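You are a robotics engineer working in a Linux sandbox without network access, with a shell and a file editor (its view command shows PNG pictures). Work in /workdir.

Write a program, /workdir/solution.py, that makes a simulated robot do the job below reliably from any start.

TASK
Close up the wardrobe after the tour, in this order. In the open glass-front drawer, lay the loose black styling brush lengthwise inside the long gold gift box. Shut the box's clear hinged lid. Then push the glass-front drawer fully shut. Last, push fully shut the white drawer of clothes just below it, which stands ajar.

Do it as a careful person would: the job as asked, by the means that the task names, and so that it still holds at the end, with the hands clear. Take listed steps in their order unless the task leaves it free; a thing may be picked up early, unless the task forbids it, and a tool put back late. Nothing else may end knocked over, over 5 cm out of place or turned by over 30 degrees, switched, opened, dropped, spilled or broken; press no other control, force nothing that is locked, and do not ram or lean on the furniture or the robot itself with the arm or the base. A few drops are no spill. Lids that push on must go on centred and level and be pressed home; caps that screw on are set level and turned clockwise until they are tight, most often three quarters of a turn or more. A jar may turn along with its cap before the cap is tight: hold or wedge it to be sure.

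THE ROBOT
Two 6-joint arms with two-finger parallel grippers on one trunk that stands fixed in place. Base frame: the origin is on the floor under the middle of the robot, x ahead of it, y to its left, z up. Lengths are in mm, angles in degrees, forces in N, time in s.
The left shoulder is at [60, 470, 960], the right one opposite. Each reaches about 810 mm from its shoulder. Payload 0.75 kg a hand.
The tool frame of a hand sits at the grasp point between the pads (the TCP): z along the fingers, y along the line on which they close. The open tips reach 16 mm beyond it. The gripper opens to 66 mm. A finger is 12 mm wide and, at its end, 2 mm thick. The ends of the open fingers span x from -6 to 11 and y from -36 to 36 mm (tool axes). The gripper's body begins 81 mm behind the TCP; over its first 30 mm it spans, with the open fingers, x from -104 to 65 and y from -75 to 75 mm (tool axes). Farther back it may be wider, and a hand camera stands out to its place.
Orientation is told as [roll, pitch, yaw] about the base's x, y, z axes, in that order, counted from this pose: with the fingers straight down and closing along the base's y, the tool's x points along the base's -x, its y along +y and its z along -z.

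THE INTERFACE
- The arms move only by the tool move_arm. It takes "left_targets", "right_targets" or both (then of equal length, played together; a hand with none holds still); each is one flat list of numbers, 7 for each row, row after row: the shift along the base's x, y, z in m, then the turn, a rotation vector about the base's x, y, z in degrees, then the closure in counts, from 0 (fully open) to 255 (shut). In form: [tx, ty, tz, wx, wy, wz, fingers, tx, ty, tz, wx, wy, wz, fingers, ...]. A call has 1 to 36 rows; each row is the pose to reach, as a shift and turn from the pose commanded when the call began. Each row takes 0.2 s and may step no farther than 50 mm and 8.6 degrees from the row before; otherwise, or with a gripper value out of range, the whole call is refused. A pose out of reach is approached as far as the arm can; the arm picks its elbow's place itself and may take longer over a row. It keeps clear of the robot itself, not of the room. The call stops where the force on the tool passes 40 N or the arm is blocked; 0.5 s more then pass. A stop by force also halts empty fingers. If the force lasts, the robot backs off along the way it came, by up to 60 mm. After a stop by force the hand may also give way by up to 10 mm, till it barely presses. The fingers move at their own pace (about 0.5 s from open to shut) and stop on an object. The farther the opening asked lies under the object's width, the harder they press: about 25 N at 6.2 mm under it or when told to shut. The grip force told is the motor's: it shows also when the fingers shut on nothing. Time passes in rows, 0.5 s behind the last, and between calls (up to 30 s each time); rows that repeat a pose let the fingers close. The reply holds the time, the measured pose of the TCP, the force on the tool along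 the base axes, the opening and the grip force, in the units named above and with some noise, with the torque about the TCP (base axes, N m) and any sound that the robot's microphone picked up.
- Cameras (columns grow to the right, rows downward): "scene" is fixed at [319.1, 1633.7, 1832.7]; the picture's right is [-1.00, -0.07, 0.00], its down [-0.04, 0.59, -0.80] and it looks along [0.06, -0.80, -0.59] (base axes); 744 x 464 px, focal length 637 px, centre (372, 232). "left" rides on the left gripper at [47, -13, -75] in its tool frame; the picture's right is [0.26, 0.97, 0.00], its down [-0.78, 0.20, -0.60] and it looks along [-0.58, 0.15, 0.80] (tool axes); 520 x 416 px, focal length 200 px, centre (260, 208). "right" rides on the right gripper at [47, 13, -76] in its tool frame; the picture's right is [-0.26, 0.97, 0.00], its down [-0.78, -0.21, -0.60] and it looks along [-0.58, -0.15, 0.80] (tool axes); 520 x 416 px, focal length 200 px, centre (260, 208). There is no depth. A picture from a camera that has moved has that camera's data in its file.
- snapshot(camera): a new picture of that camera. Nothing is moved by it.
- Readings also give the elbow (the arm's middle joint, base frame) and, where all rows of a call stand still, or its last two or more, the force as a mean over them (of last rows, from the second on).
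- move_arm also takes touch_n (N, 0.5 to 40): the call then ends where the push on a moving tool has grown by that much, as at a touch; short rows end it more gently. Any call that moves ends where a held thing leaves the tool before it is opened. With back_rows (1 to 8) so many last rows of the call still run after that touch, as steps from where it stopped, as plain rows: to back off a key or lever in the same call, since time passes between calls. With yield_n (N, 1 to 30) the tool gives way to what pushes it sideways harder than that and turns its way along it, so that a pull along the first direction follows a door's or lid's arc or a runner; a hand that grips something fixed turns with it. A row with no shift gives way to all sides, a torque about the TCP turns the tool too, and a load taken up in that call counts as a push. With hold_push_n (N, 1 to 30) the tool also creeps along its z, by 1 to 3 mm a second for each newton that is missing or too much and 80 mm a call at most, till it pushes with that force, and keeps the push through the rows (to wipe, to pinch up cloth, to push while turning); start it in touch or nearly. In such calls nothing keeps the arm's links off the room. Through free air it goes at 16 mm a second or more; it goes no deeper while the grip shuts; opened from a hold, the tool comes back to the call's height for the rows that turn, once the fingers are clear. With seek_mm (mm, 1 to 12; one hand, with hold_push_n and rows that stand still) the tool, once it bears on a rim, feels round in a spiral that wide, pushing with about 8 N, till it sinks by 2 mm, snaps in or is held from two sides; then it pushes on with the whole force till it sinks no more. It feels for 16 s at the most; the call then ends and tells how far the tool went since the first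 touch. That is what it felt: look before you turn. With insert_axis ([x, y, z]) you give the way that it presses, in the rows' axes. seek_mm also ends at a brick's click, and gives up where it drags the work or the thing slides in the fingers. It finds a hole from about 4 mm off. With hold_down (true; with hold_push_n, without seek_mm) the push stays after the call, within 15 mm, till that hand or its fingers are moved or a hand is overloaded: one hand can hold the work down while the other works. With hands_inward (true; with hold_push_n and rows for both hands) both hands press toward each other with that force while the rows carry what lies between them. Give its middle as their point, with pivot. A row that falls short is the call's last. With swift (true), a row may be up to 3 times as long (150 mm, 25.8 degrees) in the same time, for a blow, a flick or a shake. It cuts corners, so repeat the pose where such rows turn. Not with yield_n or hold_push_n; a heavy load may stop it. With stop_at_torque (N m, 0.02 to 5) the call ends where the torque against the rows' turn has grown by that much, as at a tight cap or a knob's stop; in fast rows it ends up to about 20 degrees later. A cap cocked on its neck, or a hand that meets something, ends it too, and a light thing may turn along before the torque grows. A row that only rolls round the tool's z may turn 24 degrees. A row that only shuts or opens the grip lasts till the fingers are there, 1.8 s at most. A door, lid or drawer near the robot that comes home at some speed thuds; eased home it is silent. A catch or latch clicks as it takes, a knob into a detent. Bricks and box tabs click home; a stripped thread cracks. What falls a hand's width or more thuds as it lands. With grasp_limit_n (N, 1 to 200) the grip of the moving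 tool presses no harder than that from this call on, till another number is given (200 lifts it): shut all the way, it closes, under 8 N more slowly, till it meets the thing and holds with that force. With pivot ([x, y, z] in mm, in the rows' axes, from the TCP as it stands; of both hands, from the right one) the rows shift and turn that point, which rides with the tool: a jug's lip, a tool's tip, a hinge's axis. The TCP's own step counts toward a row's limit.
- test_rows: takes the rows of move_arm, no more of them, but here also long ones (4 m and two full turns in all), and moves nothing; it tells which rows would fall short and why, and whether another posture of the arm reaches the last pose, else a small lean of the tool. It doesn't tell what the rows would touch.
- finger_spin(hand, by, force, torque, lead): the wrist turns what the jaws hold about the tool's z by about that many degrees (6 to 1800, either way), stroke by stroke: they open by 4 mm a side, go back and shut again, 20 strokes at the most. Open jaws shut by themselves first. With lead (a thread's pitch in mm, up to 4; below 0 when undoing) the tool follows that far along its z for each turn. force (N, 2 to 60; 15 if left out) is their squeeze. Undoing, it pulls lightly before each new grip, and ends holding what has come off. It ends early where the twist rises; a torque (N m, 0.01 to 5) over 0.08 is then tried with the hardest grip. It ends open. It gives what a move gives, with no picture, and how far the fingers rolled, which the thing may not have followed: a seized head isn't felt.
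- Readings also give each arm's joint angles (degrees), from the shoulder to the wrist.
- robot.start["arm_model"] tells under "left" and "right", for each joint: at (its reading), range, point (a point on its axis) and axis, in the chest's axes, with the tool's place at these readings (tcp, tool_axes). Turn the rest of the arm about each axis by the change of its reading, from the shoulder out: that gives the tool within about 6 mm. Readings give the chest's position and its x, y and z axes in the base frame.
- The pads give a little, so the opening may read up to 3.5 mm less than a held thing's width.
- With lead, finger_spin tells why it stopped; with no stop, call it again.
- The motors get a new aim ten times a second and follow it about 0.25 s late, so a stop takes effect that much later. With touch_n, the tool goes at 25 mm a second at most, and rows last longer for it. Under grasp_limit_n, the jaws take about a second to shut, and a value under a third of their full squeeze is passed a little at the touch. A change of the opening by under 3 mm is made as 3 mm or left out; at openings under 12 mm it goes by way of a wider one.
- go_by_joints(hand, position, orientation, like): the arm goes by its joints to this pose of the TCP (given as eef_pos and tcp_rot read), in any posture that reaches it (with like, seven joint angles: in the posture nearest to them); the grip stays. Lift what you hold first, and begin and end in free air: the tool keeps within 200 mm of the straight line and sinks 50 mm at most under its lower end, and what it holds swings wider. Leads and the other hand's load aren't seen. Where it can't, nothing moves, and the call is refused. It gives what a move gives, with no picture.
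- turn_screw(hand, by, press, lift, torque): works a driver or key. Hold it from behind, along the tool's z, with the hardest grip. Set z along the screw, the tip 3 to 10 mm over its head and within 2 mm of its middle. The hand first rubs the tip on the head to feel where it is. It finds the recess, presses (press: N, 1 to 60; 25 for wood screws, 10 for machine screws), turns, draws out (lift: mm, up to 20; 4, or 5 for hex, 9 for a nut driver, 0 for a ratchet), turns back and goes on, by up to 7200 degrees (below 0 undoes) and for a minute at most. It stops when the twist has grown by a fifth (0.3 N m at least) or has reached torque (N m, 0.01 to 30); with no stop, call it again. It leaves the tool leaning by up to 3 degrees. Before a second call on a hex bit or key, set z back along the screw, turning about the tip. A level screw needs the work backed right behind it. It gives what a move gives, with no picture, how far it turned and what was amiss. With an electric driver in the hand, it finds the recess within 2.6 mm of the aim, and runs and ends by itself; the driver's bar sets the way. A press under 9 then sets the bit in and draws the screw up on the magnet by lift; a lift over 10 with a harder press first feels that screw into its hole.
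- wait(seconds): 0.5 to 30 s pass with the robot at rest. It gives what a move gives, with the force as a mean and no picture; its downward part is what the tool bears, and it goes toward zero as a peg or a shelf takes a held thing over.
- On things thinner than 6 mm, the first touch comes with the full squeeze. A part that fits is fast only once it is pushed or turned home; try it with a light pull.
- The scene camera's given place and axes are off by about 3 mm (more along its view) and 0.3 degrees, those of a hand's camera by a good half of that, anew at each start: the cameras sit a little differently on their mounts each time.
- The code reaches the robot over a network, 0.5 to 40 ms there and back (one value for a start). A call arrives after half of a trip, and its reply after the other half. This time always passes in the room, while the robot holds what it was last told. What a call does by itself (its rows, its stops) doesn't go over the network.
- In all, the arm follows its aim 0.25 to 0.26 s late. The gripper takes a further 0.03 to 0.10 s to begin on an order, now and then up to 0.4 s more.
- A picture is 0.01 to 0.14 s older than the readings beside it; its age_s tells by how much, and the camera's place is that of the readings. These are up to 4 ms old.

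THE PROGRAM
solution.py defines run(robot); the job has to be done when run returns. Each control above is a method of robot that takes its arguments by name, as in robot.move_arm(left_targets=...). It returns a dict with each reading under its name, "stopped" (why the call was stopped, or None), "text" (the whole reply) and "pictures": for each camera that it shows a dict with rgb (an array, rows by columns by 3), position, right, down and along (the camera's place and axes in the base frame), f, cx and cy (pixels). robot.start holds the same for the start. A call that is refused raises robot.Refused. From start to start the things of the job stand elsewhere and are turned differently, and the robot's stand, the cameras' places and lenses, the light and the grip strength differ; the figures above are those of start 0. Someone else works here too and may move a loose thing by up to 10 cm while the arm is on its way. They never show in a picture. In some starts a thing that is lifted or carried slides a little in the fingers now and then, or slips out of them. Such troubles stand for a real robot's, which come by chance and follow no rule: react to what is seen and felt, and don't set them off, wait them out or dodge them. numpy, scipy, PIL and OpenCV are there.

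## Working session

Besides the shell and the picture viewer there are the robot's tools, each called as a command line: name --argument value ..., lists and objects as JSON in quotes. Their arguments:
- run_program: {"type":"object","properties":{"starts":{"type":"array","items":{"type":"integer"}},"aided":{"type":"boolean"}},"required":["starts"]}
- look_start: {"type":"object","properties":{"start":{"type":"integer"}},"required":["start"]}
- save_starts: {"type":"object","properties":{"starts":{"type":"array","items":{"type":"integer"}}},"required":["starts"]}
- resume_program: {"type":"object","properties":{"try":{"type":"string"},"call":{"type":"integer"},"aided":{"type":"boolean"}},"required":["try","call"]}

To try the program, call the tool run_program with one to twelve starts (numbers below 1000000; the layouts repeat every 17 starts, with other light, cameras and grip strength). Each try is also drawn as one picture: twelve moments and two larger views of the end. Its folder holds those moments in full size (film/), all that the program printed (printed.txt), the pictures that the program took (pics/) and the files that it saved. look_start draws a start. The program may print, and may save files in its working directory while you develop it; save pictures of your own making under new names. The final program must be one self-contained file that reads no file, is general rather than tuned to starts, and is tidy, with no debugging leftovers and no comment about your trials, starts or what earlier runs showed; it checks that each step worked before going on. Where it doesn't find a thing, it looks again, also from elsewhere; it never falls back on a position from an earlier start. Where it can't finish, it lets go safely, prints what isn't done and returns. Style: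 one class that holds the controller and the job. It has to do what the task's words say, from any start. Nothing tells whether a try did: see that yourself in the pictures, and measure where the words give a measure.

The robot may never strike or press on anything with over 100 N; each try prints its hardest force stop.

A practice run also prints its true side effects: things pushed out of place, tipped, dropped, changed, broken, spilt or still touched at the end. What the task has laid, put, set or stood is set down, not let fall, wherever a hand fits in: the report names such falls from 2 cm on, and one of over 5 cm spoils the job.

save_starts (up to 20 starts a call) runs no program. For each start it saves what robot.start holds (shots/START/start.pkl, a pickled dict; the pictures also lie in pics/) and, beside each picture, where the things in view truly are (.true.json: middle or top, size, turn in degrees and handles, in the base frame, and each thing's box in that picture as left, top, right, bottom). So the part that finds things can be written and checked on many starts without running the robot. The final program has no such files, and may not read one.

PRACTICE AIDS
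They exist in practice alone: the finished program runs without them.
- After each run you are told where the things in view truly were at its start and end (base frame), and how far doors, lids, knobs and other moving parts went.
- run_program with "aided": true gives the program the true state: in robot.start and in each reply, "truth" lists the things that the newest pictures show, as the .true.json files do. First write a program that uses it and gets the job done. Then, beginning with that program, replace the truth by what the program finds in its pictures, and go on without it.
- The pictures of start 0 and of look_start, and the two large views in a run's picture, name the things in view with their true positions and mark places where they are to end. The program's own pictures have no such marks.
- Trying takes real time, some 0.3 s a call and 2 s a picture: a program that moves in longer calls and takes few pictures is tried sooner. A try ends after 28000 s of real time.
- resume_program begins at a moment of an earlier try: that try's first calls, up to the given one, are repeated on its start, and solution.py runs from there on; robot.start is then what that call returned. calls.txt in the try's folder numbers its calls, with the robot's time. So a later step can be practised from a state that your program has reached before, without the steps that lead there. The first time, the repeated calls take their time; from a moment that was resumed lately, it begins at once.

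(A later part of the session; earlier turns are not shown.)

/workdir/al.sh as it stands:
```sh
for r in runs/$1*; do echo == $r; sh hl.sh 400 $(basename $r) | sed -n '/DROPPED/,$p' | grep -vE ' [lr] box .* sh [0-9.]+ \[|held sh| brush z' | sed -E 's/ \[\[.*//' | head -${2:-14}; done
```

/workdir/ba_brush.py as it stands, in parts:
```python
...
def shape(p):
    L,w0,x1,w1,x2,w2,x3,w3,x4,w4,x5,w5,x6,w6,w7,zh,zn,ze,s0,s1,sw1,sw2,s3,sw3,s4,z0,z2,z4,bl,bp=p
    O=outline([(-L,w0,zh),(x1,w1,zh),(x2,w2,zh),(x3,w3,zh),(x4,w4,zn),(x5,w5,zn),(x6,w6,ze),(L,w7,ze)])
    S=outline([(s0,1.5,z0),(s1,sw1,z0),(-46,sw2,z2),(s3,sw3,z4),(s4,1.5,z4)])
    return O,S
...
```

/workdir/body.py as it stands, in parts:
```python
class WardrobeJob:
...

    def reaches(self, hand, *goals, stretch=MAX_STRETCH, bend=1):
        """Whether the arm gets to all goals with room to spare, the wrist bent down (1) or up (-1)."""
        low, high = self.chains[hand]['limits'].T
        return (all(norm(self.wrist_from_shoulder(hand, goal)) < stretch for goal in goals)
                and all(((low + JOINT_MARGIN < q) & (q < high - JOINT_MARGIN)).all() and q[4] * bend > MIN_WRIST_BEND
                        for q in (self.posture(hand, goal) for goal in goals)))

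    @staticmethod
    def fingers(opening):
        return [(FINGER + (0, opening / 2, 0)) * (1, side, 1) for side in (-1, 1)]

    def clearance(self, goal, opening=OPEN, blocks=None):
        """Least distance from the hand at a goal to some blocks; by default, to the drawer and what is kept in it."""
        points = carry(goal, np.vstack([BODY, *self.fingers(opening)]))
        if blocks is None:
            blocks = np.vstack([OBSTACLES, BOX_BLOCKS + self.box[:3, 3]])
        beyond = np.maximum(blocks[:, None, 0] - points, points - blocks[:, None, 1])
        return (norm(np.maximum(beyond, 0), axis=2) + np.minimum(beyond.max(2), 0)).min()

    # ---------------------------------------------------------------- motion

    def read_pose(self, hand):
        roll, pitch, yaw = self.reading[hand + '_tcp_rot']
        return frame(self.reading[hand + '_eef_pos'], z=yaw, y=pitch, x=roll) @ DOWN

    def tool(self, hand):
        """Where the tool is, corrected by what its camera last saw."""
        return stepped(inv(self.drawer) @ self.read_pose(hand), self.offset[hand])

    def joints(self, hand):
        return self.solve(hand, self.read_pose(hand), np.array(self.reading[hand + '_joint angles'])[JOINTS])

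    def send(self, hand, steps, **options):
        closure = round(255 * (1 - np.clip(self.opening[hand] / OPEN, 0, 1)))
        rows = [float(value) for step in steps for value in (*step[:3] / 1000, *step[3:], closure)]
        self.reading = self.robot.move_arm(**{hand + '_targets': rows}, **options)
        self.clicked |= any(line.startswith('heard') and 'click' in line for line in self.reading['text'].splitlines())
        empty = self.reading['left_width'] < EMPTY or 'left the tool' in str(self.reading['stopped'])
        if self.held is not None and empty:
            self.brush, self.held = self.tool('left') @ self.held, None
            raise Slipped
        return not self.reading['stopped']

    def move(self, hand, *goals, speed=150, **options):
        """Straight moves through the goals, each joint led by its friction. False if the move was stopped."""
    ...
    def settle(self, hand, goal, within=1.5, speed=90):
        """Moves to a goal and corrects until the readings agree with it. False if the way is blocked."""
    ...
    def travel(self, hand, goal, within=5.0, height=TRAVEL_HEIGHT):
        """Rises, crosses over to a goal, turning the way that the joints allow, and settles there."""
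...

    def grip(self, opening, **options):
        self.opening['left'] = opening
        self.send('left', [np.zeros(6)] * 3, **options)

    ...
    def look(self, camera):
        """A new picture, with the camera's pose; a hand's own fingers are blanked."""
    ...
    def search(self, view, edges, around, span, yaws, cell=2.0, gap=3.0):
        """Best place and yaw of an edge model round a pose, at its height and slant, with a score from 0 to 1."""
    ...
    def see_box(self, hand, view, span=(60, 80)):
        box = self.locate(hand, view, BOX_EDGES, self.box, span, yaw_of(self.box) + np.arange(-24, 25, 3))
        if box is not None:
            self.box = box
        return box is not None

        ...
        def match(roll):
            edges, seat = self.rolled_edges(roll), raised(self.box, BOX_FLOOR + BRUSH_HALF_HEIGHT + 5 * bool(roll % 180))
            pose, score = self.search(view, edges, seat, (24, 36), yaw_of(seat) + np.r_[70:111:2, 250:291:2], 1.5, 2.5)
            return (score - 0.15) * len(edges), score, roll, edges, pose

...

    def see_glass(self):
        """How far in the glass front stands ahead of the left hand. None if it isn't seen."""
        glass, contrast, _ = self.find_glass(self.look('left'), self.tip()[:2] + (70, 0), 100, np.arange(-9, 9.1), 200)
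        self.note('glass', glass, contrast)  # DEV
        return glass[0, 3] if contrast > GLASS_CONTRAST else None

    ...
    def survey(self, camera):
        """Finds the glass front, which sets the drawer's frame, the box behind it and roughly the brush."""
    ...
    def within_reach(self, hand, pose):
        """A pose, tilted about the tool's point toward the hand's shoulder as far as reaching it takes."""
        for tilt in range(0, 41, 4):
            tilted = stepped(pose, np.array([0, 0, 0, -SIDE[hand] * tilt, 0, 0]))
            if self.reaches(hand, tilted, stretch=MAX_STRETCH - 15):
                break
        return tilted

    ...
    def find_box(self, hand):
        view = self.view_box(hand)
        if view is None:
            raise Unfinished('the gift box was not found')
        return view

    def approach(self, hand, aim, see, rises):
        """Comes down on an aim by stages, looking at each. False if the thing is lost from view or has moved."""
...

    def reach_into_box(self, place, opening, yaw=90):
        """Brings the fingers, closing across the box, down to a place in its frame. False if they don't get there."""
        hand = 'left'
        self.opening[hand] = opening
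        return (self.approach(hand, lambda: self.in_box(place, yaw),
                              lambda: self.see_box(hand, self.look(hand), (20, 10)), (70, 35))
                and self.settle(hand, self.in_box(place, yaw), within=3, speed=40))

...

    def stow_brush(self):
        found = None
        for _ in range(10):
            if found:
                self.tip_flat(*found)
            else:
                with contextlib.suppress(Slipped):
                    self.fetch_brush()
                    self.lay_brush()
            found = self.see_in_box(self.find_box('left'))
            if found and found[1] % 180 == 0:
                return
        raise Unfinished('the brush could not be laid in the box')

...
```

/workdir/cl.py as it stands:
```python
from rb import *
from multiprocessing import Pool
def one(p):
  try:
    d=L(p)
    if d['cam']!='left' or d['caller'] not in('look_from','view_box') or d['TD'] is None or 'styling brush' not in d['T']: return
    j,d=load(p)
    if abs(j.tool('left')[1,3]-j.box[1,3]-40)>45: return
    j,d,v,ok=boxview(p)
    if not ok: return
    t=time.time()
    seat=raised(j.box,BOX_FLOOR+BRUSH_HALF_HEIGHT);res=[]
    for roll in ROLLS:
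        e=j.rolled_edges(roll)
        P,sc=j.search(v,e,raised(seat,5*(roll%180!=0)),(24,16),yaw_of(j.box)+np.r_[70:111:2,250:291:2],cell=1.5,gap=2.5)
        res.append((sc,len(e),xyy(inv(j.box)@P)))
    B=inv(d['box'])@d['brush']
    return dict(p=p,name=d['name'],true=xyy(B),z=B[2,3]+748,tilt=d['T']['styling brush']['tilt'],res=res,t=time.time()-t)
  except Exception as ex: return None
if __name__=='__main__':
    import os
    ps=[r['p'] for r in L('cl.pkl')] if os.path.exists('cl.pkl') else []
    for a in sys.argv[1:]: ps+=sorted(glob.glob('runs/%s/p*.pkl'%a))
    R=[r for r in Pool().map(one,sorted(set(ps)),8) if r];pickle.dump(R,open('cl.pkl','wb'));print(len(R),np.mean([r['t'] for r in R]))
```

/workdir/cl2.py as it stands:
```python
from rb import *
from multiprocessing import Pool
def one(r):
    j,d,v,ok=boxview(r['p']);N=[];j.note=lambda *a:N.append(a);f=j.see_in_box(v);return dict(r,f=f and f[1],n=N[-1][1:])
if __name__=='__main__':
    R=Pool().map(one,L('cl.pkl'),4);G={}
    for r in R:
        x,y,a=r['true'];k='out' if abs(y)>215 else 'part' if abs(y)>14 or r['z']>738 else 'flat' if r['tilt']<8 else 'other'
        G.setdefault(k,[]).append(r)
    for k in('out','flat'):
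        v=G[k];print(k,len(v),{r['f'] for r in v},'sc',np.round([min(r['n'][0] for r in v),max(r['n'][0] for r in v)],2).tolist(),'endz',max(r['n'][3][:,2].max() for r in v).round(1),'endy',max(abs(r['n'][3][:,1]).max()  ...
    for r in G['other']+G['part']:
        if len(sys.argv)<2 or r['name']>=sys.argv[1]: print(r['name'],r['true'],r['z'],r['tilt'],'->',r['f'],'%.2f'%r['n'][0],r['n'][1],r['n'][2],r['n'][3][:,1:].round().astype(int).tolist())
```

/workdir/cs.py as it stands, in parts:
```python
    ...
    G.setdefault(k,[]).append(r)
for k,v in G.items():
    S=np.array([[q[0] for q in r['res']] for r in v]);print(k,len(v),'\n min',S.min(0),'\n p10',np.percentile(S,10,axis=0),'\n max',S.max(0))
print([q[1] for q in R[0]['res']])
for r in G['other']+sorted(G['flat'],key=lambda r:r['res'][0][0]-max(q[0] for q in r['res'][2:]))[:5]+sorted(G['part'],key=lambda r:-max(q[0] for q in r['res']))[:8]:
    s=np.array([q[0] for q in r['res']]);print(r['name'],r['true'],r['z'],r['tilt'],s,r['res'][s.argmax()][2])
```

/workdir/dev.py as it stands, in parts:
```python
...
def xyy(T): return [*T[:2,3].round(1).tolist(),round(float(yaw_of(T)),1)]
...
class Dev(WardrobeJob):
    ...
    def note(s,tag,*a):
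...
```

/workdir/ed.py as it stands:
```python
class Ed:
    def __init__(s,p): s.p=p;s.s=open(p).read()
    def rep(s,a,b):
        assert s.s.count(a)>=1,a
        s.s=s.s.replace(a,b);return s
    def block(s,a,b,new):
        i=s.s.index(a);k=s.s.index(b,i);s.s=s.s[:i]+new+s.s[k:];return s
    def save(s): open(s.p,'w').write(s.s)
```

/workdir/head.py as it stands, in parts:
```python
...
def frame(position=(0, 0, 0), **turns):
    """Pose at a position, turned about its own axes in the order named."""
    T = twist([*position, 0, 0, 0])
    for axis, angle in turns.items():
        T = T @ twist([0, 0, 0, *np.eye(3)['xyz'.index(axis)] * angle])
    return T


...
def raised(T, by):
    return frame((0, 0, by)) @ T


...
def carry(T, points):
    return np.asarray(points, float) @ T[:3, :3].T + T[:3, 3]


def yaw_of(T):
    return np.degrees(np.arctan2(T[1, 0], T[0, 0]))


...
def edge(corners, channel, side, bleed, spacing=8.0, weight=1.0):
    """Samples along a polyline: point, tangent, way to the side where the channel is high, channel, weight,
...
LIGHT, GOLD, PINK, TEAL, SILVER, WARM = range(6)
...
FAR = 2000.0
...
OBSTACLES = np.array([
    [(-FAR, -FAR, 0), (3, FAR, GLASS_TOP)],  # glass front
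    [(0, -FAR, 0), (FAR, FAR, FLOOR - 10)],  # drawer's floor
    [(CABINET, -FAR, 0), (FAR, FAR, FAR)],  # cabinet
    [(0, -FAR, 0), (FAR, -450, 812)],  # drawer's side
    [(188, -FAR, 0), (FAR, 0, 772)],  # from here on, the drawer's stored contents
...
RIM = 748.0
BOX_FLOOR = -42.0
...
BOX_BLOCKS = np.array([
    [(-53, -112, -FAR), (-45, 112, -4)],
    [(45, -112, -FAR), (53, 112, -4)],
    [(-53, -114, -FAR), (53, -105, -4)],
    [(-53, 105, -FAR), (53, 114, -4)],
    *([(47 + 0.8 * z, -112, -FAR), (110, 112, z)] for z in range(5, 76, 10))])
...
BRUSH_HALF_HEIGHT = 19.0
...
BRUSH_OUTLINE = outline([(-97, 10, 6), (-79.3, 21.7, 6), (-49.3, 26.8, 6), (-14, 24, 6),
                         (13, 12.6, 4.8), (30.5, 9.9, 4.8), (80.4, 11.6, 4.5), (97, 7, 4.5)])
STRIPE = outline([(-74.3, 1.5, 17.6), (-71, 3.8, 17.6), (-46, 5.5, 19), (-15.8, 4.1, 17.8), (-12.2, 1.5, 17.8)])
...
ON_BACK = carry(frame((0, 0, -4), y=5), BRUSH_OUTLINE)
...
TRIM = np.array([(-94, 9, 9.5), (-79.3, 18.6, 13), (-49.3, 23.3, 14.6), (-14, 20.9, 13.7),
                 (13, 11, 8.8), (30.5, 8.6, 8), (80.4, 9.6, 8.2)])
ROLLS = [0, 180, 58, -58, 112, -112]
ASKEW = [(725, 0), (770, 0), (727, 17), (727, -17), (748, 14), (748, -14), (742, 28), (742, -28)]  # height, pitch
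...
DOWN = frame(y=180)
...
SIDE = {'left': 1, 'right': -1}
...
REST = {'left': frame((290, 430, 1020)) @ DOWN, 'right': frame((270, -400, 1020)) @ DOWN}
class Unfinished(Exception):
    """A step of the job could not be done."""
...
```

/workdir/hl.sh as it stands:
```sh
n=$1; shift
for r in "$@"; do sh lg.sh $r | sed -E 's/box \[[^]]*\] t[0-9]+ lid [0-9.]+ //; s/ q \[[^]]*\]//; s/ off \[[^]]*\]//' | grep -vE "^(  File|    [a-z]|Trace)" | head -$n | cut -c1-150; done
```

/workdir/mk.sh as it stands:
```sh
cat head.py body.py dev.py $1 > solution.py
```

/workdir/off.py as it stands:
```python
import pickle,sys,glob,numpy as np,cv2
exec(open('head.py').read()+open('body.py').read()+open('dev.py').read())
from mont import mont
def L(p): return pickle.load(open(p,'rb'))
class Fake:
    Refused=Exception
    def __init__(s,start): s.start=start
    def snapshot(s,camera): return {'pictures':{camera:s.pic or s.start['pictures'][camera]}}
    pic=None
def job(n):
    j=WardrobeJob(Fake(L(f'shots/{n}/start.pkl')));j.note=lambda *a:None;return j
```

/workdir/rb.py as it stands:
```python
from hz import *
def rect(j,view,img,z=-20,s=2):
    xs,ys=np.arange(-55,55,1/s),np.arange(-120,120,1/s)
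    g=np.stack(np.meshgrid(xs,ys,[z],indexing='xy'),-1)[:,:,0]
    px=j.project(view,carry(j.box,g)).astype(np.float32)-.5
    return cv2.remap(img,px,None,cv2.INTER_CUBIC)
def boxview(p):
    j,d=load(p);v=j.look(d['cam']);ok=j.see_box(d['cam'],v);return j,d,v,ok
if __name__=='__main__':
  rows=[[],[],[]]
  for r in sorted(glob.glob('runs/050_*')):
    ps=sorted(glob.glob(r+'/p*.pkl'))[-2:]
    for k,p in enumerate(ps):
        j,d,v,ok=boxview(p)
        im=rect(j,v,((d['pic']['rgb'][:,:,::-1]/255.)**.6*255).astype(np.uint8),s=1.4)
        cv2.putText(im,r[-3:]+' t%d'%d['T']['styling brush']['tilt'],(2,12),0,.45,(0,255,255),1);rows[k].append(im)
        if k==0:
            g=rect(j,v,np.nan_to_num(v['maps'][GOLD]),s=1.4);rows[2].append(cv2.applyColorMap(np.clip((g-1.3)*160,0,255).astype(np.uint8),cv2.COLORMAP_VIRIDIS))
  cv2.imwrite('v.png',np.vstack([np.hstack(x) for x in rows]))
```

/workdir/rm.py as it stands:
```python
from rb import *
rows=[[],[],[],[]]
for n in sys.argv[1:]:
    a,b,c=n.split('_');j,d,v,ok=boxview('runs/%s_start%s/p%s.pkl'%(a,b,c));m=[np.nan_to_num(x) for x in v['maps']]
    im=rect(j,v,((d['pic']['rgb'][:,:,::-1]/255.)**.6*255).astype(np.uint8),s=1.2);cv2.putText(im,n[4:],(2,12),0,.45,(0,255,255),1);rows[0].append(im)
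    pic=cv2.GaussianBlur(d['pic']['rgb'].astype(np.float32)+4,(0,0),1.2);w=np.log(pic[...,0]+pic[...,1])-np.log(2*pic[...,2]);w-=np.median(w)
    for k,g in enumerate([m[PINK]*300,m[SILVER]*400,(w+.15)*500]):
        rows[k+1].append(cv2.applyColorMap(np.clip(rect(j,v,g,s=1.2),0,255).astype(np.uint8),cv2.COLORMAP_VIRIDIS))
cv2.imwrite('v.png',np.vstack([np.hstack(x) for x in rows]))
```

```bash
cd /workdir; sh al.sh 052 11 | sed -E 's/ F \[[^]]*\]//'
```

```text
== runs/052_start304
  > DROPPED -25 86.4 [66.8 -309.2 803.7] w 61.6 brush [96.4 -339.4 -86.2 722] t176
SEATED sc 0.37 roll 112 [7.5 -10.5 -88]
  > at neck 100.2 [98.6 -374.1 739.5] w 28 brush [96.4 -339.4 -86.2 722] t174
  > pinched 102.7 [97.3 -374.9 739.5] w 0 brush [96.4 -339.4 -86.2 722] t174
  > swung 104.1 [79.2 -374.3 742.7] w 0 brush [96.4 -339.4 -86.2 722] t174
SEATED sc 0.38 roll 112 [7.6 -5.9 -88]
  > at neck 115.8 [95.7 -367.6 738.2] w 28 brush [95.4 -339.3 -86.2 722] t174
  > pinched 118.3 [97.8 -369 739.2] w 0 brush [95.4 -339.3 -88.2 722] t174
  > swung 120 [74.9 -368.4 742.3] w 0 brush [93.5 -338.2 -93.2 722] t174
SEATED sc 0.36 roll 112 [13.7 -5.6 -80]
  > at neck 132 [100.6 -366 740.6] w 28 brush [96.5 -337.4 -81.2 722] t174
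== runs/052_start306
  > DROPPED -27 54.2 [65.1 -310 794.6] w 62.2 brush [106.8 -342.5 -88.8 722] t174
SEATED sc 0.46 roll 180 [12.1 -5.9 -88]
  > END 58.2 [85.6 -310.9 880.1] w 66 brush [106.8 -342.5 -88.8 722] t174
== runs/052_start307
  > DROPPED -24 88.7 [67.8 -354.7 796.7] w 62.8 brush [90.8 -334.9 97.8 728] t67
SEATED sc 0.55 roll 58 [1.5 -0 98]
  > at top 99 [107.3 -374.2 766.8] w 0 brush [87.6 -336.6 97.8 730] t60
  > swept 101.5 [65.1 -377.8 764] w 0 brush [69.2 -339.9 94.8 724] t0
SEATED sc 0.70 roll 0 [-19.6 -5.7 94]
  > END 105.9 [84.8 -309.2 876.9] w 65.6 brush [68.3 -338.9 94.8 725] t0
== runs/052_start308
  > DROPPED -25 133.5 [62.4 -306.4 785.6] w 62.3 brush [75.5 -336.5 -86.2 728] t67
SEATED sc 0.56 roll -58 [-10.5 -3.1 -84]
  !! 144.8 left [391.8 -162.3 784] [0.6 -3.7 1.1] row 5 (left hand):  LIM 49 N (the r ['OOR: row 5 (row 5: joint 2 at its end (1 is at the should']
  !! 148.1 left [390.5 -161.5 784] [1.6 -2.9 2.1] row 4 (left hand):  LIM 40 N (the r []
SEATED sc 0.54 roll -58 [-10.4 -6.1 -84]
  !! 159.3 left [391.5 -164.5 782.7] [6.2 -6.6 35.1]  ['OOR: row 4 (row 4: joint 2 at its end (1 is at the should']
  !! 160.1 left [388.9 -164.8 782.2] [11.4 -15.8 32.2]  ['OOR: row 1 (row 1: joint 2 at its end (1 is at the should']
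  !! 160.8 left [387.3 -165 781.5] [7.1 -10.6 32.7]  ['OOR: row 1 (row 1: joint 2 at its end (1 is at the should']
  !! 161.8 left [386.7 -165.3 783.9] [-2.8 2.4 5.7] row 2 (left hand):  LIM 47 N (the r ['OOR: row 1 (row 1: joint 2 at its end (1 is at the should']
  !! 165.2 left [393.4 -164.3 783.3] [9.6 -11.1 32.7]  ['OOR: row 5 (row 5: joint 2 at its end (1 is at the should']
  !! 166.2 left [388.8 -164.8 782] [4.3 -9.5 33.6]  ['OOR: row 2 (row 2: joint 2 at its end (1 is at the should']
== runs/052_start310
  > DROPPED -27 78 [64.7 -352.1 796.4] w 62.3 brush [111.6 -337.5 85.6 722] t174
SEATED sc 0.30 roll -112 [21 -0.2 84]
  > at neck 87.6 [112.7 -297.8 738.6] w 27.9 brush [111.6 -337.5 83.6 722] t175
  > pinched 89.8 [114.1 -299.7 740.1] w 13.3 brush [118.8 -340 82.6 722] t164
  !! 90.7 left [368.4 -8.5 735.8] [5.8 -9.5 1.4] row 2 (left hand): the held thing left the tool; th []
  > swung 90.7 [114.9 -300.4 742.5] w 0.3 brush [119.9 -342 81.6 722] t174
SEATED sc 0.42 roll 180 [13.7 -17.9 86]
LIE 0.38 0.44
PLAN direct False end -1 x 25 tilt 12 lean -5 room 6
  > before grip 112.2 [112.6 -304.4 740.8] w 35 brush [116.8 -341.2 85.6 722] t174
SEATED sc 0.42 roll 180 [16 -17.2 86]
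```

```bash
cd /workdir; OMP_NUM_THREADS=1 python cl.py '052*';  OMP_NUM_THREADS=1 python cl2.py 052 | sed 's/\.0\b//g;s/, / /g' | grep -E " 722 " > o.txt; cat o.txt; python rm.py $(awk 'NR==1||NR==4||NR==9||NR==11||NR==12||NR==13||NR==15{print $1}' o.txt) 049_1001_019 049_1001_038; python -c "
import cv2;i=cv2.imread('v.png');h=i.shape[0]//4;import numpy as np;cv2.imwrite('v.png',np.vstack([i[:h],i[2*h:]]))"
```

```text
230 0.6295259382413781
052_304_020 [2.5 -6.2 -86] 722 174 -> 112 0.37 112 [7.5 -10.5 -88] [[86 -9] [-108 -15]]
052_304_023 [2.5 -7.2 -85] 722 174 -> 112 0.38 112 [7.6 -5.9 -88] [[90 -12] [-104 -21]]
052_304_026 [8.7 -5.5 -79] 722 174 -> 112 0.36 112 [13.7 -5.6 -80] [[89 -16] [-102 -14]]
052_304_029 [4.8 -7.2 -99] 722 174 -> 112 0.42 112 [11.1 -11.4 -102] [[84 -10] [-106 -16]]
052_304_032 [4.8 -7.2 -99] 722 174 -> 112 0.44 112 [11 -8.4 -100] [[86 -11] [-104 -15]]
052_304_035 [17.1 -5.7 -81] 722 174 -> 112 0.45 112 [21.8 -6.9 -82] [[89 -11] [-104 -11]]
052_304_038 [17.1 -5.7 -81] 722 174 -> 112 0.48 112 [20.3 -7.1 -82] [[89 -12] [-103 -13]]
052_304_041 [17.1 -5.7 -81] 722 174 -> 112 0.44 112 [22.1 -9.9 -82] [[87 -9] [-106 -15]]
052_304_044 [17.1 -5.7 -81] 722 174 -> 112 0.44 112 [20.3 -7.1 -80] [[90 -18] [-101 -16]]
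052_306_013 [13.9 -7.6 -88] 722 174 -> 180 0.46 180 [12.1 -5.9 -88] [[93 -29] [-101 -26]]
052_310_014 [18.3 -3.7 86] 722 174 -> -112 0.30 -112 [21 -0.2 84] [[-96 -15] [97 -17]]
052_310_017 [15.5 -5.9 87] 722 174 -> None 0.42 180 [13.7 -17.9 86] [[-115 -27] [78 -26]]
052_310_018 [15.5 -5.9 87] 722 174 -> None 0.27 -112 [21.1 -4.3 86] [[-102 -14] [92 -18]]
052_310_021 [18.1 -6.5 86] 722 174 -> None 0.42 180 [16 -17.2 86] [[-114 -26] [79 -26]]
052_310_022 [18.1 -6.5 86] 722 174 -> None 0.30 -112 [21.6 -7.4 84] [[-105 -16] [88 -19]]
052_310_027 [18.1 -6.5 86] 722 174 -> 180 0.37 180 [17.2 -9.2 86] [[-108 -25] [85 -25]]
052_310_030 [17.4 -7.1 86] 722 174 -> 180 0.36 180 [17.9 -10.7 86] [[-107 -24] [87 -23]]
```

View /workdir/v.png

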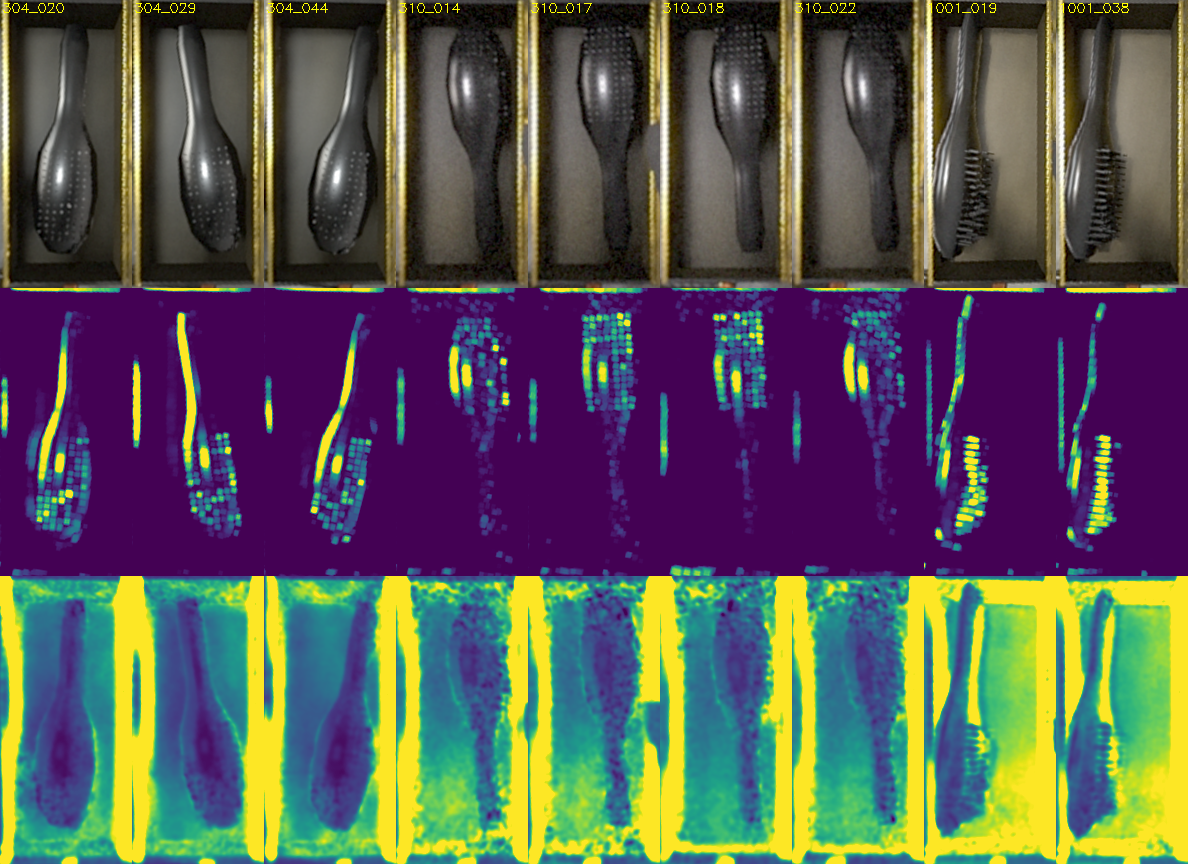

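```bash
cd /workdir; cat > cl3.py <<'E'
from rb import *
from multiprocessing import Pool
np.set_printoptions(precision=2)
def model(roll,k,light):
    turn=frame(x=roll);sl=np.hypot(turn[1,1],turn[1,2]/2)
    body=BRUSH_OUTLINE*(1,sl,0)+carry(turn,(0,0,6))
    if roll==180: body=carry(frame((0,0,-3),y=6),body)
    else: body=body+(0,0,9)
    P=[edge(body-np.sign(BRUSH_OUTLINE)*(k/2,k,0),WARM,1,0,6)]
    if light: P.append(edge(body,LIGHT,1,0,12))
    return np.vstack(P)
V=[(0,0,2.5),(1.5,0,2.5),(1.5,0,4),(1.5,1,3)]
def one(r):
    j,d,v,ok=boxview(r['p']);o=[]
    for k,light,gap in V:
        q=[]
        for roll in(180,112,-112):
            best=(-1,None)
            for yaw in(90,-90):
                way=-np.sign(roll*yaw)*(roll!=180)
                P,sc=j.search(v,model(roll,k,light),j.box@frame((-19*way,0,-23)),(6 if way else 22,30),yaw_of(j.box)+yaw+np.arange(-20,21,2),1.5,gap)
                if sc>best[0]: best=(sc,(inv(j.box)@P)[1,3]-r['true'][1])
            q.append(best)
        o.append(q)
    return np.array(o)
if __name__=='__main__':
    R=L('cl.pkl');G={'back':[r for r in R if r['tilt']>160 and abs(r['true'][1])<20],'lean':[r for r in R if 100<r['tilt']<160 and abs(r['true'][1])<20],'out':[r for r in R if abs(r['true'][1])>130][::5]}
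    for g,rs in G.items():
        A=np.array(Pool().map(one,rs))
        for i,vv in enumerate(V):
            a=A[:,i];s180=a[:,0,0];s112=a[:,1:,0].max(1);dy=a[:,0 if g=='back' else 1,1]
            print(g,len(rs),vv,'180: %.2f-%.2f 112: %.2f-%.2f diff %.2f..%.2f dy %.0f..%.0f'%(s180.min(),s180.max(),s112.min(),s112.max(),(s180-s112).min(),(s180-s112).max(),dy.min(),dy.max()))
E
OMP_NUM_THREADS=1 python cl3.py
```

```text
back 19 (0, 0, 2.5) 180: 0.28-0.45 112: 0.22-0.47 diff -0.09..0.17 dy -15..3
back 19 (1.5, 0, 2.5) 180: 0.34-0.56 112: 0.20-0.45 diff -0.00..0.27 dy -11..4
back 19 (1.5, 0, 4) 180: 0.47-0.66 112: 0.26-0.58 diff -0.02..0.30 dy -16..4
back 19 (1.5, 1, 3) 180: 0.27-0.59 112: 0.17-0.34 diff 0.03..0.27 dy -5..3
lean 6 (0, 0, 2.5) 180: 0.27-0.38 112: 0.53-0.62 diff -0.31..-0.23 dy -0..6
lean 6 (1.5, 0, 2.5) 180: 0.24-0.37 112: 0.52-0.63 diff -0.34..-0.25 dy -8..7
lean 6 (1.5, 0, 4) 180: 0.30-0.49 112: 0.64-0.76 diff -0.39..-0.27 dy 6..6
lean 6 (1.5, 1, 3) 180: 0.24-0.37 112: 0.35-0.43 diff -0.14..-0.02 dy -12..12
out 25 (0, 0, 2.5) 180: 0.04-0.20 112: 0.05-0.27 diff -0.07..-0.01 dy -464..-328
out 25 (1.5, 0, 2.5) 180: 0.04-0.20 112: 0.05-0.29 diff -0.10..0.00 dy -491..-303
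out 25 (1.5, 0, 4) 180: 0.05-0.28 112: 0.06-0.41 diff -0.13..0.01 dy -472..-310
out 25 (1.5, 1, 3) 180: 0.06-0.11 112: 0.09-0.21 diff -0.11..-0.02 dy -447..-310
```

```bash
cd /workdir; ls runs/052_start308/film | tr '\n' ' '; cat > rc.py <<'E'
from hz import *
for n in range(17):
    j=job(n);j.survey('scene');j.box=frame((97,-334,RIM));o=[]
    for hand in('left','right'):
        for y in (-50,50):
            P=j.within_reach(hand,j.box@frame((0,y,-8),x=-15*SIDE[hand],z=90*SIDE[hand])@DOWN)
            o.append('%s%+d t%2.0f %s c%3.0f'%(hand[0],y,np.degrees(np.arccos(-P[2,2])),'ok' if j.reaches(hand,P) else 'NO',j.clearance(P,28)))
    print(n,int((j.drawer@j.box)[1,3]),' | '.join(o))
E
python rc.py | sort -k2 -n
```

```text
00_0s.png 01_21s.png 02_33s.png 03_60s.png 04_83s.png 05_93s.png 06_110s.png 07_129s.png 08_158s.png 09_197s.png 10_233s.png 11_282s.png 14 -155 l-50 t55 NO c -8 | l+50 t31 ok c  9 | r-50 t15 ok c-11 | r+50 t15 ok c 18
2 -142 l-50 t55 NO c -8 | l+50 t39 ok c 10 | r-50 t15 ok c-11 | r+50 t15 ok c 18
3 -131 l-50 t55 NO c -8 | l+50 t27 ok c 11 | r-50 t15 ok c-11 | r+50 t15 ok c 18
6 -130 l-50 t55 NO c -8 | l+50 t27 ok c 11 | r-50 t15 ok c-11 | r+50 t15 ok c 18
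11 -128 l-50 t55 NO c -8 | l+50 t31 ok c  9 | r-50 t15 ok c-11 | r+50 t15 ok c 18
12 -128 l-50 t55 NO c -8 | l+50 t27 ok c 11 | r-50 t15 ok c-11 | r+50 t15 ok c 18
5 -98 l-50 t55 ok c -8 | l+50 t19 ok c 17 | r-50 t15 ok c-11 | r+50 t15 ok c 18
1 -97 l-50 t55 ok c -8 | l+50 t19 ok c 17 | r-50 t15 ok c-11 | r+50 t15 ok c 18
8 -97 l-50 t51 ok c -3 | l+50 t15 ok c 18 | r-50 t15 ok c-11 | r+50 t15 ok c 18
10 -96 l-50 t51 ok c -3 | l+50 t15 ok c 18 | r-50 t15 ok c-11 | r+50 t15 ok c 18
7 -84 l-50 t51 ok c -3 | l+50 t15 ok c 18 | r-50 t15 ok c-11 | r+50 t15 ok c 18
16 -73 l-50 t55 ok c -8 | l+50 t19 ok c 17 | r-50 t15 ok c-11 | r+50 t15 ok c 18
15 -49 l-50 t39 ok c  3 | l+50 t15 ok c 18 | r-50 t15 ok c-11 | r+50 t15 ok c 18
9 -48 l-50 t35 ok c  8 | l+50 t15 ok c 18 | r-50 t15 ok c-11 | r+50 t15 ok c 18
4 -26 l-50 t27 ok c 11 | l+50 t15 ok c 18 | r-50 t15 ok c-11 | r+50 t15 ok c 18
13 59 l-50 t15 ok c 18 | l+50 t15 ok c 18 | r-50 t15 ok c-11 | r+50 t35 ok c  8
0 125 l-50 t15 ok c 18 | l+50 t15 ok c 18 | r-50 t31 ok c-47 | r+50 t55 NO c -8
```

```bash
cd /workdir; python - <<'E'
from ed import Ed
e=Ed('head.py')
e.rep("ROLLS = [0, 180, 58, -58, 112, -112]","EDGE_ROLL = 58\nLEANING_ROLL = 112")
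e.save()
e=Ed('body.py')
e.block("    @staticmethod\n    def rolled_edges","    def see_glass",'''    @staticmethod
    def rolled_edges(roll):
        """What shows against the gold box of the brush rolled about its length: outline, stripe and silver trim."""
        turn = frame((0, 0, 5 * bool(roll)), x=roll)
        body = BRUSH_OUTLINE * (1, np.hypot(turn[1, 1], turn[1, 2] / 2), 0) + carry(turn, (0, 0, 6))
        parts = [edge((ON_BACK if roll == 180 else body) - np.sign(BRUSH_OUTLINE) * (1, 1.5, 0), WARM, 1, 0, 6)]
        if abs(roll) < 90:
            parts.append(edge(carry(turn, STRIPE) + np.sign(STRIPE) * (0, 1.2, 0), PINK, -1, 0, 2))
            parts += [edge(carry(turn, TRIM * (1, side, 1)) + (0, 2.5 * flank, 0), SILVER, flank, 0)
                      for side in (1, -1) for flank in (1, -1) if side * roll >= 0]
        return np.vstack(parts)

    def see_in_box(self, view):
        """The brush's place in the box's frame and its roll, from a view of the box. None if it isn't in there."""
        matches = []
        for roll, yaw in itertools.product((0, 180, EDGE_ROLL, -EDGE_ROLL, LEANING_ROLL, -LEANING_ROLL), (90, -90)):
            wall = np.sign(roll * yaw) * (abs(roll) == LEANING_ROLL)
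            edges, seat = self.rolled_edges(roll), self.box @ frame((19 * wall, 0, BOX_FLOOR + BRUSH_HALF_HEIGHT))
            yaws = yaw_of(seat) + yaw + np.arange(-20, 21, 2)
            brush, score = self.search(view, edges, seat, (6 if wall else 24, 30), yaws, cell=1.5, gap=2.5)
            margin = score - (0.39 if wall else 0.28)
            matches.append((margin * len(edges), score, inv(self.box) @ brush, roll))
        evidence, score, brush, roll = max(matches, key=lambda match: match[0])
        self.note('seated', score, roll, xyy(brush), np.array([m[0] for m in matches]).reshape(-1, 2).max(1))  # DEV
        sure = evidence > 0 and abs(brush[1, 3]) < 20 if roll else score > 0.55 and abs(brush[1, 3]) < 12.5
        return (brush, roll) if sure else None

''')
e.block("    def reach_into_box","    def stow_brush",'''    def plan_in_box(self, places, opening, yaw):
        """A hand and its poses at some places in the box's frame, its body keeping between the glass and the lid."""
        plans = []
        for hand, end, tilt in itertools.product(REST, (0, 180), range(-10, 36, 5)):
            poses = [frame(place, y=np.clip(-0.8 * place[0], -14, 14), x=-tilt, z=yaw - end) @ DOWN for place in places]
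            room = min(self.clearance(self.box @ pose, opening, OBSTACLES) for pose in poses)
            if room > 2:
                plans.append((abs(tilt - 10) + 12 * (hand == 'right') + end / 20 + 3 * max(0, 20 - room), hand, poses))
        for _, hand, poses in sorted(plans, key=lambda plan: plan[0]):
            if self.reaches(hand, *(raised(self.box @ pose, rise) for pose in poses for rise in (0, 120))):
                return hand, *poses
        raise Unfinished('no hand reaches the brush that stands on its edge in the box')

    def tip_flat(self, brush, roll):
        """Rolls down a brush that stands on its edge in the box, where it would keep the lid open.

        With room on the bristles' side its top is swept that way; otherwise it is swung from the wall by its neck."""
        way = np.sign(roll * brush[0, 1])
        head, neck = carry(brush, [(-46, 0, 0), (35, -4 * np.sign(roll), 0)])
        if way * head[0] < -5:
            top = head[0] + way * (70 - abs(roll)) / 3
            opening, places = 0, [(np.clip(top + way * by, -36, 36), head[1], z) for by, z in ((-13, 18), (30, 12))]
        else:
            opening, places = 28, [(neck[0], neck[1], -8), (-16 * way, neck[1], -6)]
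        hand, start, end = self.plan_in_box(places, opening, yaw_of(brush) % 180)
        if hand != 'left':
            self.find_box(hand)
        self.opening[hand] = opening

        def see():
            return self.see_box(hand, self.look(hand), (40, 10))

        self.travel(hand, raised(self.box @ start, 120), within=10, height=RIM + 110)
        if (self.approach(hand, lambda: self.box @ start, see, (100, 35))
                and self.settle(hand, self.box @ start, within=3, speed=40)):
            self.note('at brush %s %d' % (hand, opening))  # DEV
            self.grip(0, hand, grasp_limit_n=12)
            self.note('pinched')  # DEV
            self.move(hand, self.box @ end, speed=25)
            self.note('swung')  # DEV
            self.grip(opening, hand, grasp_limit_n=200)
        self.move(hand, raised(self.tool(hand), 60), speed=60)

''')
e.rep("""    def grip(self, opening, **options):
        self.opening['left'] = opening
        self.send('left', [""","""    def grip(self, opening, hand='left', **options):
        self.opening[hand] = opening
        self.send(hand, [""")
e.save()
e=Ed('cl2.py')
e.block("    for k in('out','flat'):","    for r in G['other']","")
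e.s=e.s[:e.s.index("    for r in G['other']")]+'''    for k,v in G.items():
        want=lambda r:{'out':None,'part':None,'flat':0}.get(k,min((58,112,180),key=lambda a:abs(a-r['tilt'])))
        gap=lambda r:-r['n'][3].max() if k=='out' else min(np.diff(np.sort(r['n'][3]))[-1],r['n'][3].max())
        bad=[r for r in v if (r['f'] and abs(r['f']))!=want(r)]
        print(k,len(v),'bad',len(bad),'sc %.2f-%.2f'%(min(r['n'][0] for r in v),max(r['n'][0] for r in v)),'ymax',max(abs(r['n'][2][1]) for r in v))
        for r in bad+sorted(v,key=gap)[:4 if k=='other' else 1]: print('  ',r['name'],r['true'],r['tilt'],'->',r['f'],'%.2f'%r['n'][0],r['n'][2],r['n'][3].round().tolist())
'''
e.save()
E
OMP_NUM_THREADS=1 python cl2.py | sed 's/\.0\b//g;s/, / /g'
cat > rc.py <<'E'
from hz import *
for n in (14,2,11,5,7,15,4,13,0):
    j=job(n);j.survey('scene');o=[]
    for u in (89,104):
      j.box=frame((u,-334,RIM))
      for y in (-1,1):
        for w in(-1,1):
          for op,pl in((0,[(-36*w,50*y,18),(20*w,50*y,12)]),(28,[(20*w,40*y,-8),(-16*w,40*y,-6)])):
            try:
                h,a,b=j.plan_in_box(pl,op,90);o.append('%s%d/%d'%(h[0].upper() if a[1,0]>0 else h[0],round(np.degrees(np.arcsin(-a[1,2]))),min(j.clearance(j.box@p,op,np.vstack([OBSTACLES,BOX_BLOCKS[6:]+j.box[:3,3]])) for p in(a,b))))
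            except Unfinished: o.append('NO')
    print(n,*o)
E
python rc.py
```

```text
out 114 bad 0 sc 0.04-0.29 ymax 30
   030_36_006 [2.9 381.8 126] 0 -> None 0.21 [-16.7 -16.2 -102] [-44 -5 -32 -34 -10 -10]
other 68 bad 0 sc 0.34-0.67 ymax 19.5
   049_1001_020 [-18.7 -7.4 -85] 112 -> 112 0.51 [-23.7 -16.4 -86] [-29 6 -4 -24 8 -8]
   049_1001_025 [-18.7 -7.4 -85] 112 -> 112 0.51 [-25 -0 -86] [-30 5 -3 -27 8 -10]
   049_1001_035 [-18.7 -7.4 -85] 112 -> 112 0.54 [-25 -1.5 -86] [-32 6 -3 -26 10 -9]
   052_304_032 [4.8 -7.2 -99] 174 -> 180 0.34 [3.4 -7.3 -98] [-23 4 -18 -13 -13 -12]
flat 36 bad 0 sc 0.62-0.79 ymax 9.6
   052_307_019 [-19.6 -6.3 95] 0 -> 0 0.63 [-19.6 -5.7 94] [80 24 8 44 3 -2]
part 12 bad 0 sc 0.05-0.58 ymax 24.3
   040_8_034 [11.3 214.7 -84] 0 -> None 0.05 [1.7 -12 -108] [-60 -17 -41 -36 -23 -23]
14 r5/20 r10/4 r10/9 r10/6 r5/20 r10/4 r10/9 r10/6 r10/21 r10/12 r10/21 r10/10 r10/21 r10/12 r10/21 r10/10
2 r5/20 r10/4 r10/9 r10/6 r5/20 r10/4 r10/9 r10/6 r10/21 r10/12 r10/21 r10/10 r10/21 r10/12 r10/21 r10/10
11 r5/20 r10/4 r10/9 r10/6 r5/20 r10/4 r10/9 r10/6 r10/21 r10/12 r10/21 r10/10 r5/21 r10/12 r10/21 r10/10
5 r5/20 r10/4 r10/9 r10/6 r5/20 l20/4 l15/9 l20/7 r10/21 r10/12 r10/21 r10/10 l20/19 r10/12 r5/23 r10/10
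7 r5/20 r10/4 r10/9 r10/6 r0/22 l20/4 l15/9 l20/7 r10/21 r10/12 r10/21 r10/10 l20/19 l20/7 l15/17 l20/8
15 r5/20 r10/4 r10/9 r10/6 l10/17 l10/4 l10/9 l10/6 r10/21 r10/12 r10/21 r10/10 l10/21 l15/9 l10/21 l15/10
4 r5/20 r10/4 r10/9 r10/6 l5/20 l10/4 l10/9 l10/6 r10/21 r10/12 r10/21 r10/10 l10/21 l10/12 l10/21 l10/10
13 l5/20 l10/4 l10/9 l10/6 l5/20 l10/4 l10/9 l10/6 l10/21 l10/12 l10/21 l10/10 l10/21 l10/12 l10/21 l10/10
0 l5/20 l10/4 l10/9 l10/6 l5/20 l10/4 l10/9 l10/6 l10/21 l10/12 l10/21 l10/10 l10/21 l10/12 l10/21 l10/10
```

```bash
cd /workdir; python - <<'E'
from ed import Ed
e=Ed('body.py')
e.rep("(0.39 if wall else 0.28)","(0.35 if wall else 0.28)")
e.rep("""        sure = evidence > 0 and abs(brush[1, 3]) < 20 if roll else score > 0.55 and abs(brush[1, 3]) < 12.5
        return (brush, roll) if sure else None
""","""        within_ends = abs(brush[1, 3]) < {0: 12.5, 180: 20}.get(roll, FAR)
        return (brush, roll) if evidence > 0 and within_ends and (roll or score > 0.55) else None
""")
e.save()
E
cat > x8.py <<'E'

class Res(Dev):
    first=True
    def fetch_brush(s):
        if s.first: s.first=False;s.note('DROPPED');raise Slipped
        super().fetch_brush()
    def shut_glass_drawer(s): raise Unfinished('end')
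Dev=Res
E
sh mk.sh x8.py; for r in 051_start306 051_start308 052_start308 050_start308 050_start303; do t=$(grep DROPPED runs/$r/log.txt | awk '{print $4}'); echo $r $(grep " $t s" runs/$r/calls.txt | tail -1); done
```

```text
051_start306 100 131.5 s snapshot
051_start308 86 123.5 s snapshot
052_start308 101 133.5 s snapshot
050_start308 65 89.6 s snapshot
050_start303 86 99.2 s snapshot
```

resume_program --try "051_start306" --call 102 --aided true

```text
start 306: the program ran to its end; ended at 291 s after 157 calls; force stops 0; side effects: none; picture: runs/053_start306/film.png
truly, at the start (base frame, mm): styling brush middle [409.0, 519.0, 705.0], turned -105.0 degrees; gift box middle [347.0, 149.0, 717.0], turned -95.0 degrees; gift box lid middle [410.0, 142.0, 794.0], turned to 110.0 degrees (shut 0.0, open 130.0); glass-front drawer middle [596.0, 461.0, 709.0], slid to 360.0 (shut 0.0, open 420.0); mascara tube middle [361.0, 276.0, 694.0], turned -94.0 degrees; headphones middle [607.0, 114.0, 722.0], turned -95.0 degrees; battery case middle [542.0, 330.0, 728.0], turned -94.0 degrees
truly, at the end (base frame, mm): styling brush middle [387.0, 160.0, 728.0], turned 65.0 degrees; gift box middle [382.0, 151.0, 717.0], turned -98.0 degrees; gift box lid middle [459.0, 139.0, 786.0], turned to 130.0 degrees (shut 0.0, open 130.0); glass-front drawer middle [596.0, 461.0, 709.0], slid to 360.0 (shut 0.0, open 420.0); sweater drawer middle [827.0, 440.0, 523.0], slid to 90.0 (shut 0.0, open 420.0); mascara tube middle [361.0, 276.0, 694.0], turned -94.0 degrees; headphones middle [607.0, 114.0, 722.0], turned -95.0 degrees; battery case middle [542.0, 330.0, 728.0], turned -94.0 degrees; plug charger middle [745.0, 196.0, 698.0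], turned -65.0 degrees; camera middle [709.0, 350.0, 730.0], turned -85.0 degrees; wristwatch middle [808.0, 110.0, 885.0], turned -5.0 degrees; shoe wax lid middle [670.0, -510.0, 867.0], turned -95.0 degrees; tin of shoe wax middle [670.0, -510.0, 860.0], turned -95.0 degrees
truly, parts that move: gift box lid turns from 0 (shut) to 130 (open) degrees: 110 at the start, 110 to 130 on the way, 130 at the end; glass-front drawer slides from 0 (shut) to 420 (open) mm: 360 at the start, 360 to 360 on the way, 360 at the end; sweater drawer slides from 0 (shut) to 420 (open) mm: 90 at the start, 90 to 90 on the way, 90 at the end
Stopped: the brush could not be laid in the box. Not done: laying the brush in the gift box, shutting the box's lid, shutting the glass-front drawer, shutting the white drawer.
```

resume_program --try "051_start308" --call 88 --aided true

```text
start 308: the program ran to its end; ended at 226 s after 60 calls; force stops 0; side effects: none; picture: runs/054_start308/film.png
truly, at the start (base frame, mm): styling brush middle [335.0, 258.0, 705.0], turned 132.0 degrees; gift box middle [356.0, -124.0, 717.0], turned -85.0 degrees; gift box lid middle [419.0, -119.0, 794.0], turned to 110.0 degrees (shut 0.0, open 130.0); glass-front drawer middle [544.0, 228.0, 709.0], slid to 360.0 (shut 0.0, open 420.0); mascara tube middle [346.0, 3.0, 694.0], turned -84.0 degrees; headphones middle [618.0, -112.0, 722.0], turned -85.0 degrees; battery case middle [514.0, 90.0, 728.0], turned -84.0 degrees
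truly, at the end (base frame, mm): styling brush middle [367.0, -135.0, 725.0], turned -90.0 degrees; gift box middle [386.0, -128.0, 717.0], turned -83.0 degrees; gift box lid middle [385.0, -129.0, 749.0], turned to -0.0 degrees (shut 0.0, open 130.0); glass-front drawer middle [544.0, 228.0, 709.0], slid to 360.0 (shut 0.0, open 420.0); mascara tube middle [346.0, 3.0, 694.0], turned -84.0 degrees; headphones middle [618.0, -112.0, 722.0], turned -85.0 degrees; battery case middle [514.0, 90.0, 728.0], turned -84.0 degrees; microphone case middle [528.0, 438.0, 781.0], turned -81.0 degrees; ring light case middle [597.0, 449.0, 723.0], turned -85.0 degrees
truly, parts that move: gift box lid turns from 0 (shut) to 130 (open) degrees: 110 at the start, -0 to 130 on the way, -0 at the end; glass-front drawer slides from 0 (shut) to 420 (open) mm: 360 at the start, 360 to 360 on the way, 360 at the end
Stopped: end. Not done: shutting the glass-front drawer, shutting the white drawer.
```

resume_program --try "048_start1001" --call 44 --aided true

```text
start 1001: the program ran to its end; ended at 377 s after 196 calls; force stops 0; side effects: none; picture: runs/055_start1001/film.png
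truly, at the start (base frame, mm): styling brush middle [324.0, 340.0, 705.0], turned -87.0 degrees; gift box middle [341.0, -52.0, 717.0], turned -85.0 degrees; gift box lid middle [405.0, -48.0, 794.0], turned to 110.0 degrees (shut 0.0, open 130.0); glass-front drawer middle [529.0, 300.0, 709.0], slid to 360.0 (shut 0.0, open 420.0); mascara tube middle [332.0, 75.0, 694.0], turned -84.0 degrees; microphone case middle [512.0, 510.0, 781.0], turned -81.0 degrees; battery case middle [499.0, 162.0, 728.0], turned -84.0 degrees; headphones middle [604.0, -39.0, 722.0], turned -85.0 degrees
truly, at the end (base frame, mm): styling brush middle [361.0, -69.0, 730.0], turned -99.0 degrees; gift box middle [368.0, -58.0, 717.0], turned -85.0 degrees; gift box lid middle [445.0, -52.0, 786.0], turned to 130.0 degrees (shut 0.0, open 130.0); glass-front drawer middle [529.0, 300.0, 709.0], slid to 360.0 (shut 0.0, open 420.0); sweater drawer middle [760.0, 322.0, 523.0], slid to 90.0 (shut 0.0, open 420.0); mascara tube middle [332.0, 75.0, 694.0], turned -84.0 degrees; headphones middle [604.0, -39.0, 722.0], turned -85.0 degrees; battery case middle [499.0, 162.0, 728.0], turned -84.0 degrees; plug charger middle [724.0, 67.0, 698.0], turned -55.0 degrees; camera middle [660.0, 212.0, 730.0], turned -75.0 degrees
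truly, parts that move: gift box lid turns from 0 (shut) to 130 (open) degrees: 110 at the start, 110 to 130 on the way, 130 at the end; glass-front drawer slides from 0 (shut) to 420 (open) mm: 360 at the start, 360 to 360 on the way, 360 at the end; sweater drawer slides from 0 (shut) to 420 (open) mm: 90 at the start, 90 to 90 on the way, 90 at the end
Stopped: the brush could not be laid in the box. Not done: laying the brush in the gift box, shutting the box's lid, shutting the glass-front drawer, shutting the white drawer.
```

resume_program --try "049_start1001" --call 75 --aided true

```text
start 1001: the program ran to its end; ended at 138 s after 40 calls; force stops 0; side effects: none; picture: runs/056_start1001/film.png
truly, at the start (base frame, mm): styling brush middle [324.0, 340.0, 705.0], turned -87.0 degrees; gift box middle [341.0, -52.0, 717.0], turned -85.0 degrees; gift box lid middle [405.0, -48.0, 794.0], turned to 110.0 degrees (shut 0.0, open 130.0); glass-front drawer middle [529.0, 300.0, 709.0], slid to 360.0 (shut 0.0, open 420.0); mascara tube middle [332.0, 75.0, 694.0], turned -84.0 degrees; microphone case middle [512.0, 510.0, 781.0], turned -81.0 degrees; battery case middle [499.0, 162.0, 728.0], turned -84.0 degrees; headphones middle [604.0, -39.0, 722.0], turned -85.0 degrees
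truly, at the end (base frame, mm): styling brush middle [330.0, -55.0, 722.0], turned -93.0 degrees; gift box middle [349.0, -47.0, 717.0], turned -88.0 degrees; gift box lid middle [348.0, -49.0, 749.0], turned to -0.0 degrees (shut 0.0, open 130.0); glass-front drawer middle [530.0, 300.0, 709.0], slid to 358.8 (shut 0.0, open 420.0); mascara tube middle [333.0, 75.0, 694.0], turned -84.0 degrees; headphones middle [605.0, -39.0, 722.0], turned -85.0 degrees; battery case middle [501.0, 162.0, 728.0], turned -84.0 degrees; microphone case middle [513.0, 510.0, 781.0], turned -81.0 degrees; memory card case middle [382.0, 568.0, 708.0], turned -85.0 degrees; filter wallet middle [280.0, 651.0, 689.0], turned -85.0 degrees; power bank middle [373.0, 704.0, 728.0], turned -85.0 degrees; ring light case middle [582.0, 521.0, 723.0], turned -85.0 degrees; plug charger middle [725.0, 68.0, 698.0], turned -55.0 degrees
truly, parts that move: gift box lid turns from 0 (shut) to 130 (open) degrees: 110 at the start, -0 to 130 on the way, -0 at the end; glass-front drawer slides from 0 (shut) to 420 (open) mm: 360 at the start, 358.8 to 360 on the way, 358.8 at the end
Stopped: end. Not done: shutting the glass-front drawer, shutting the white drawer.
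```

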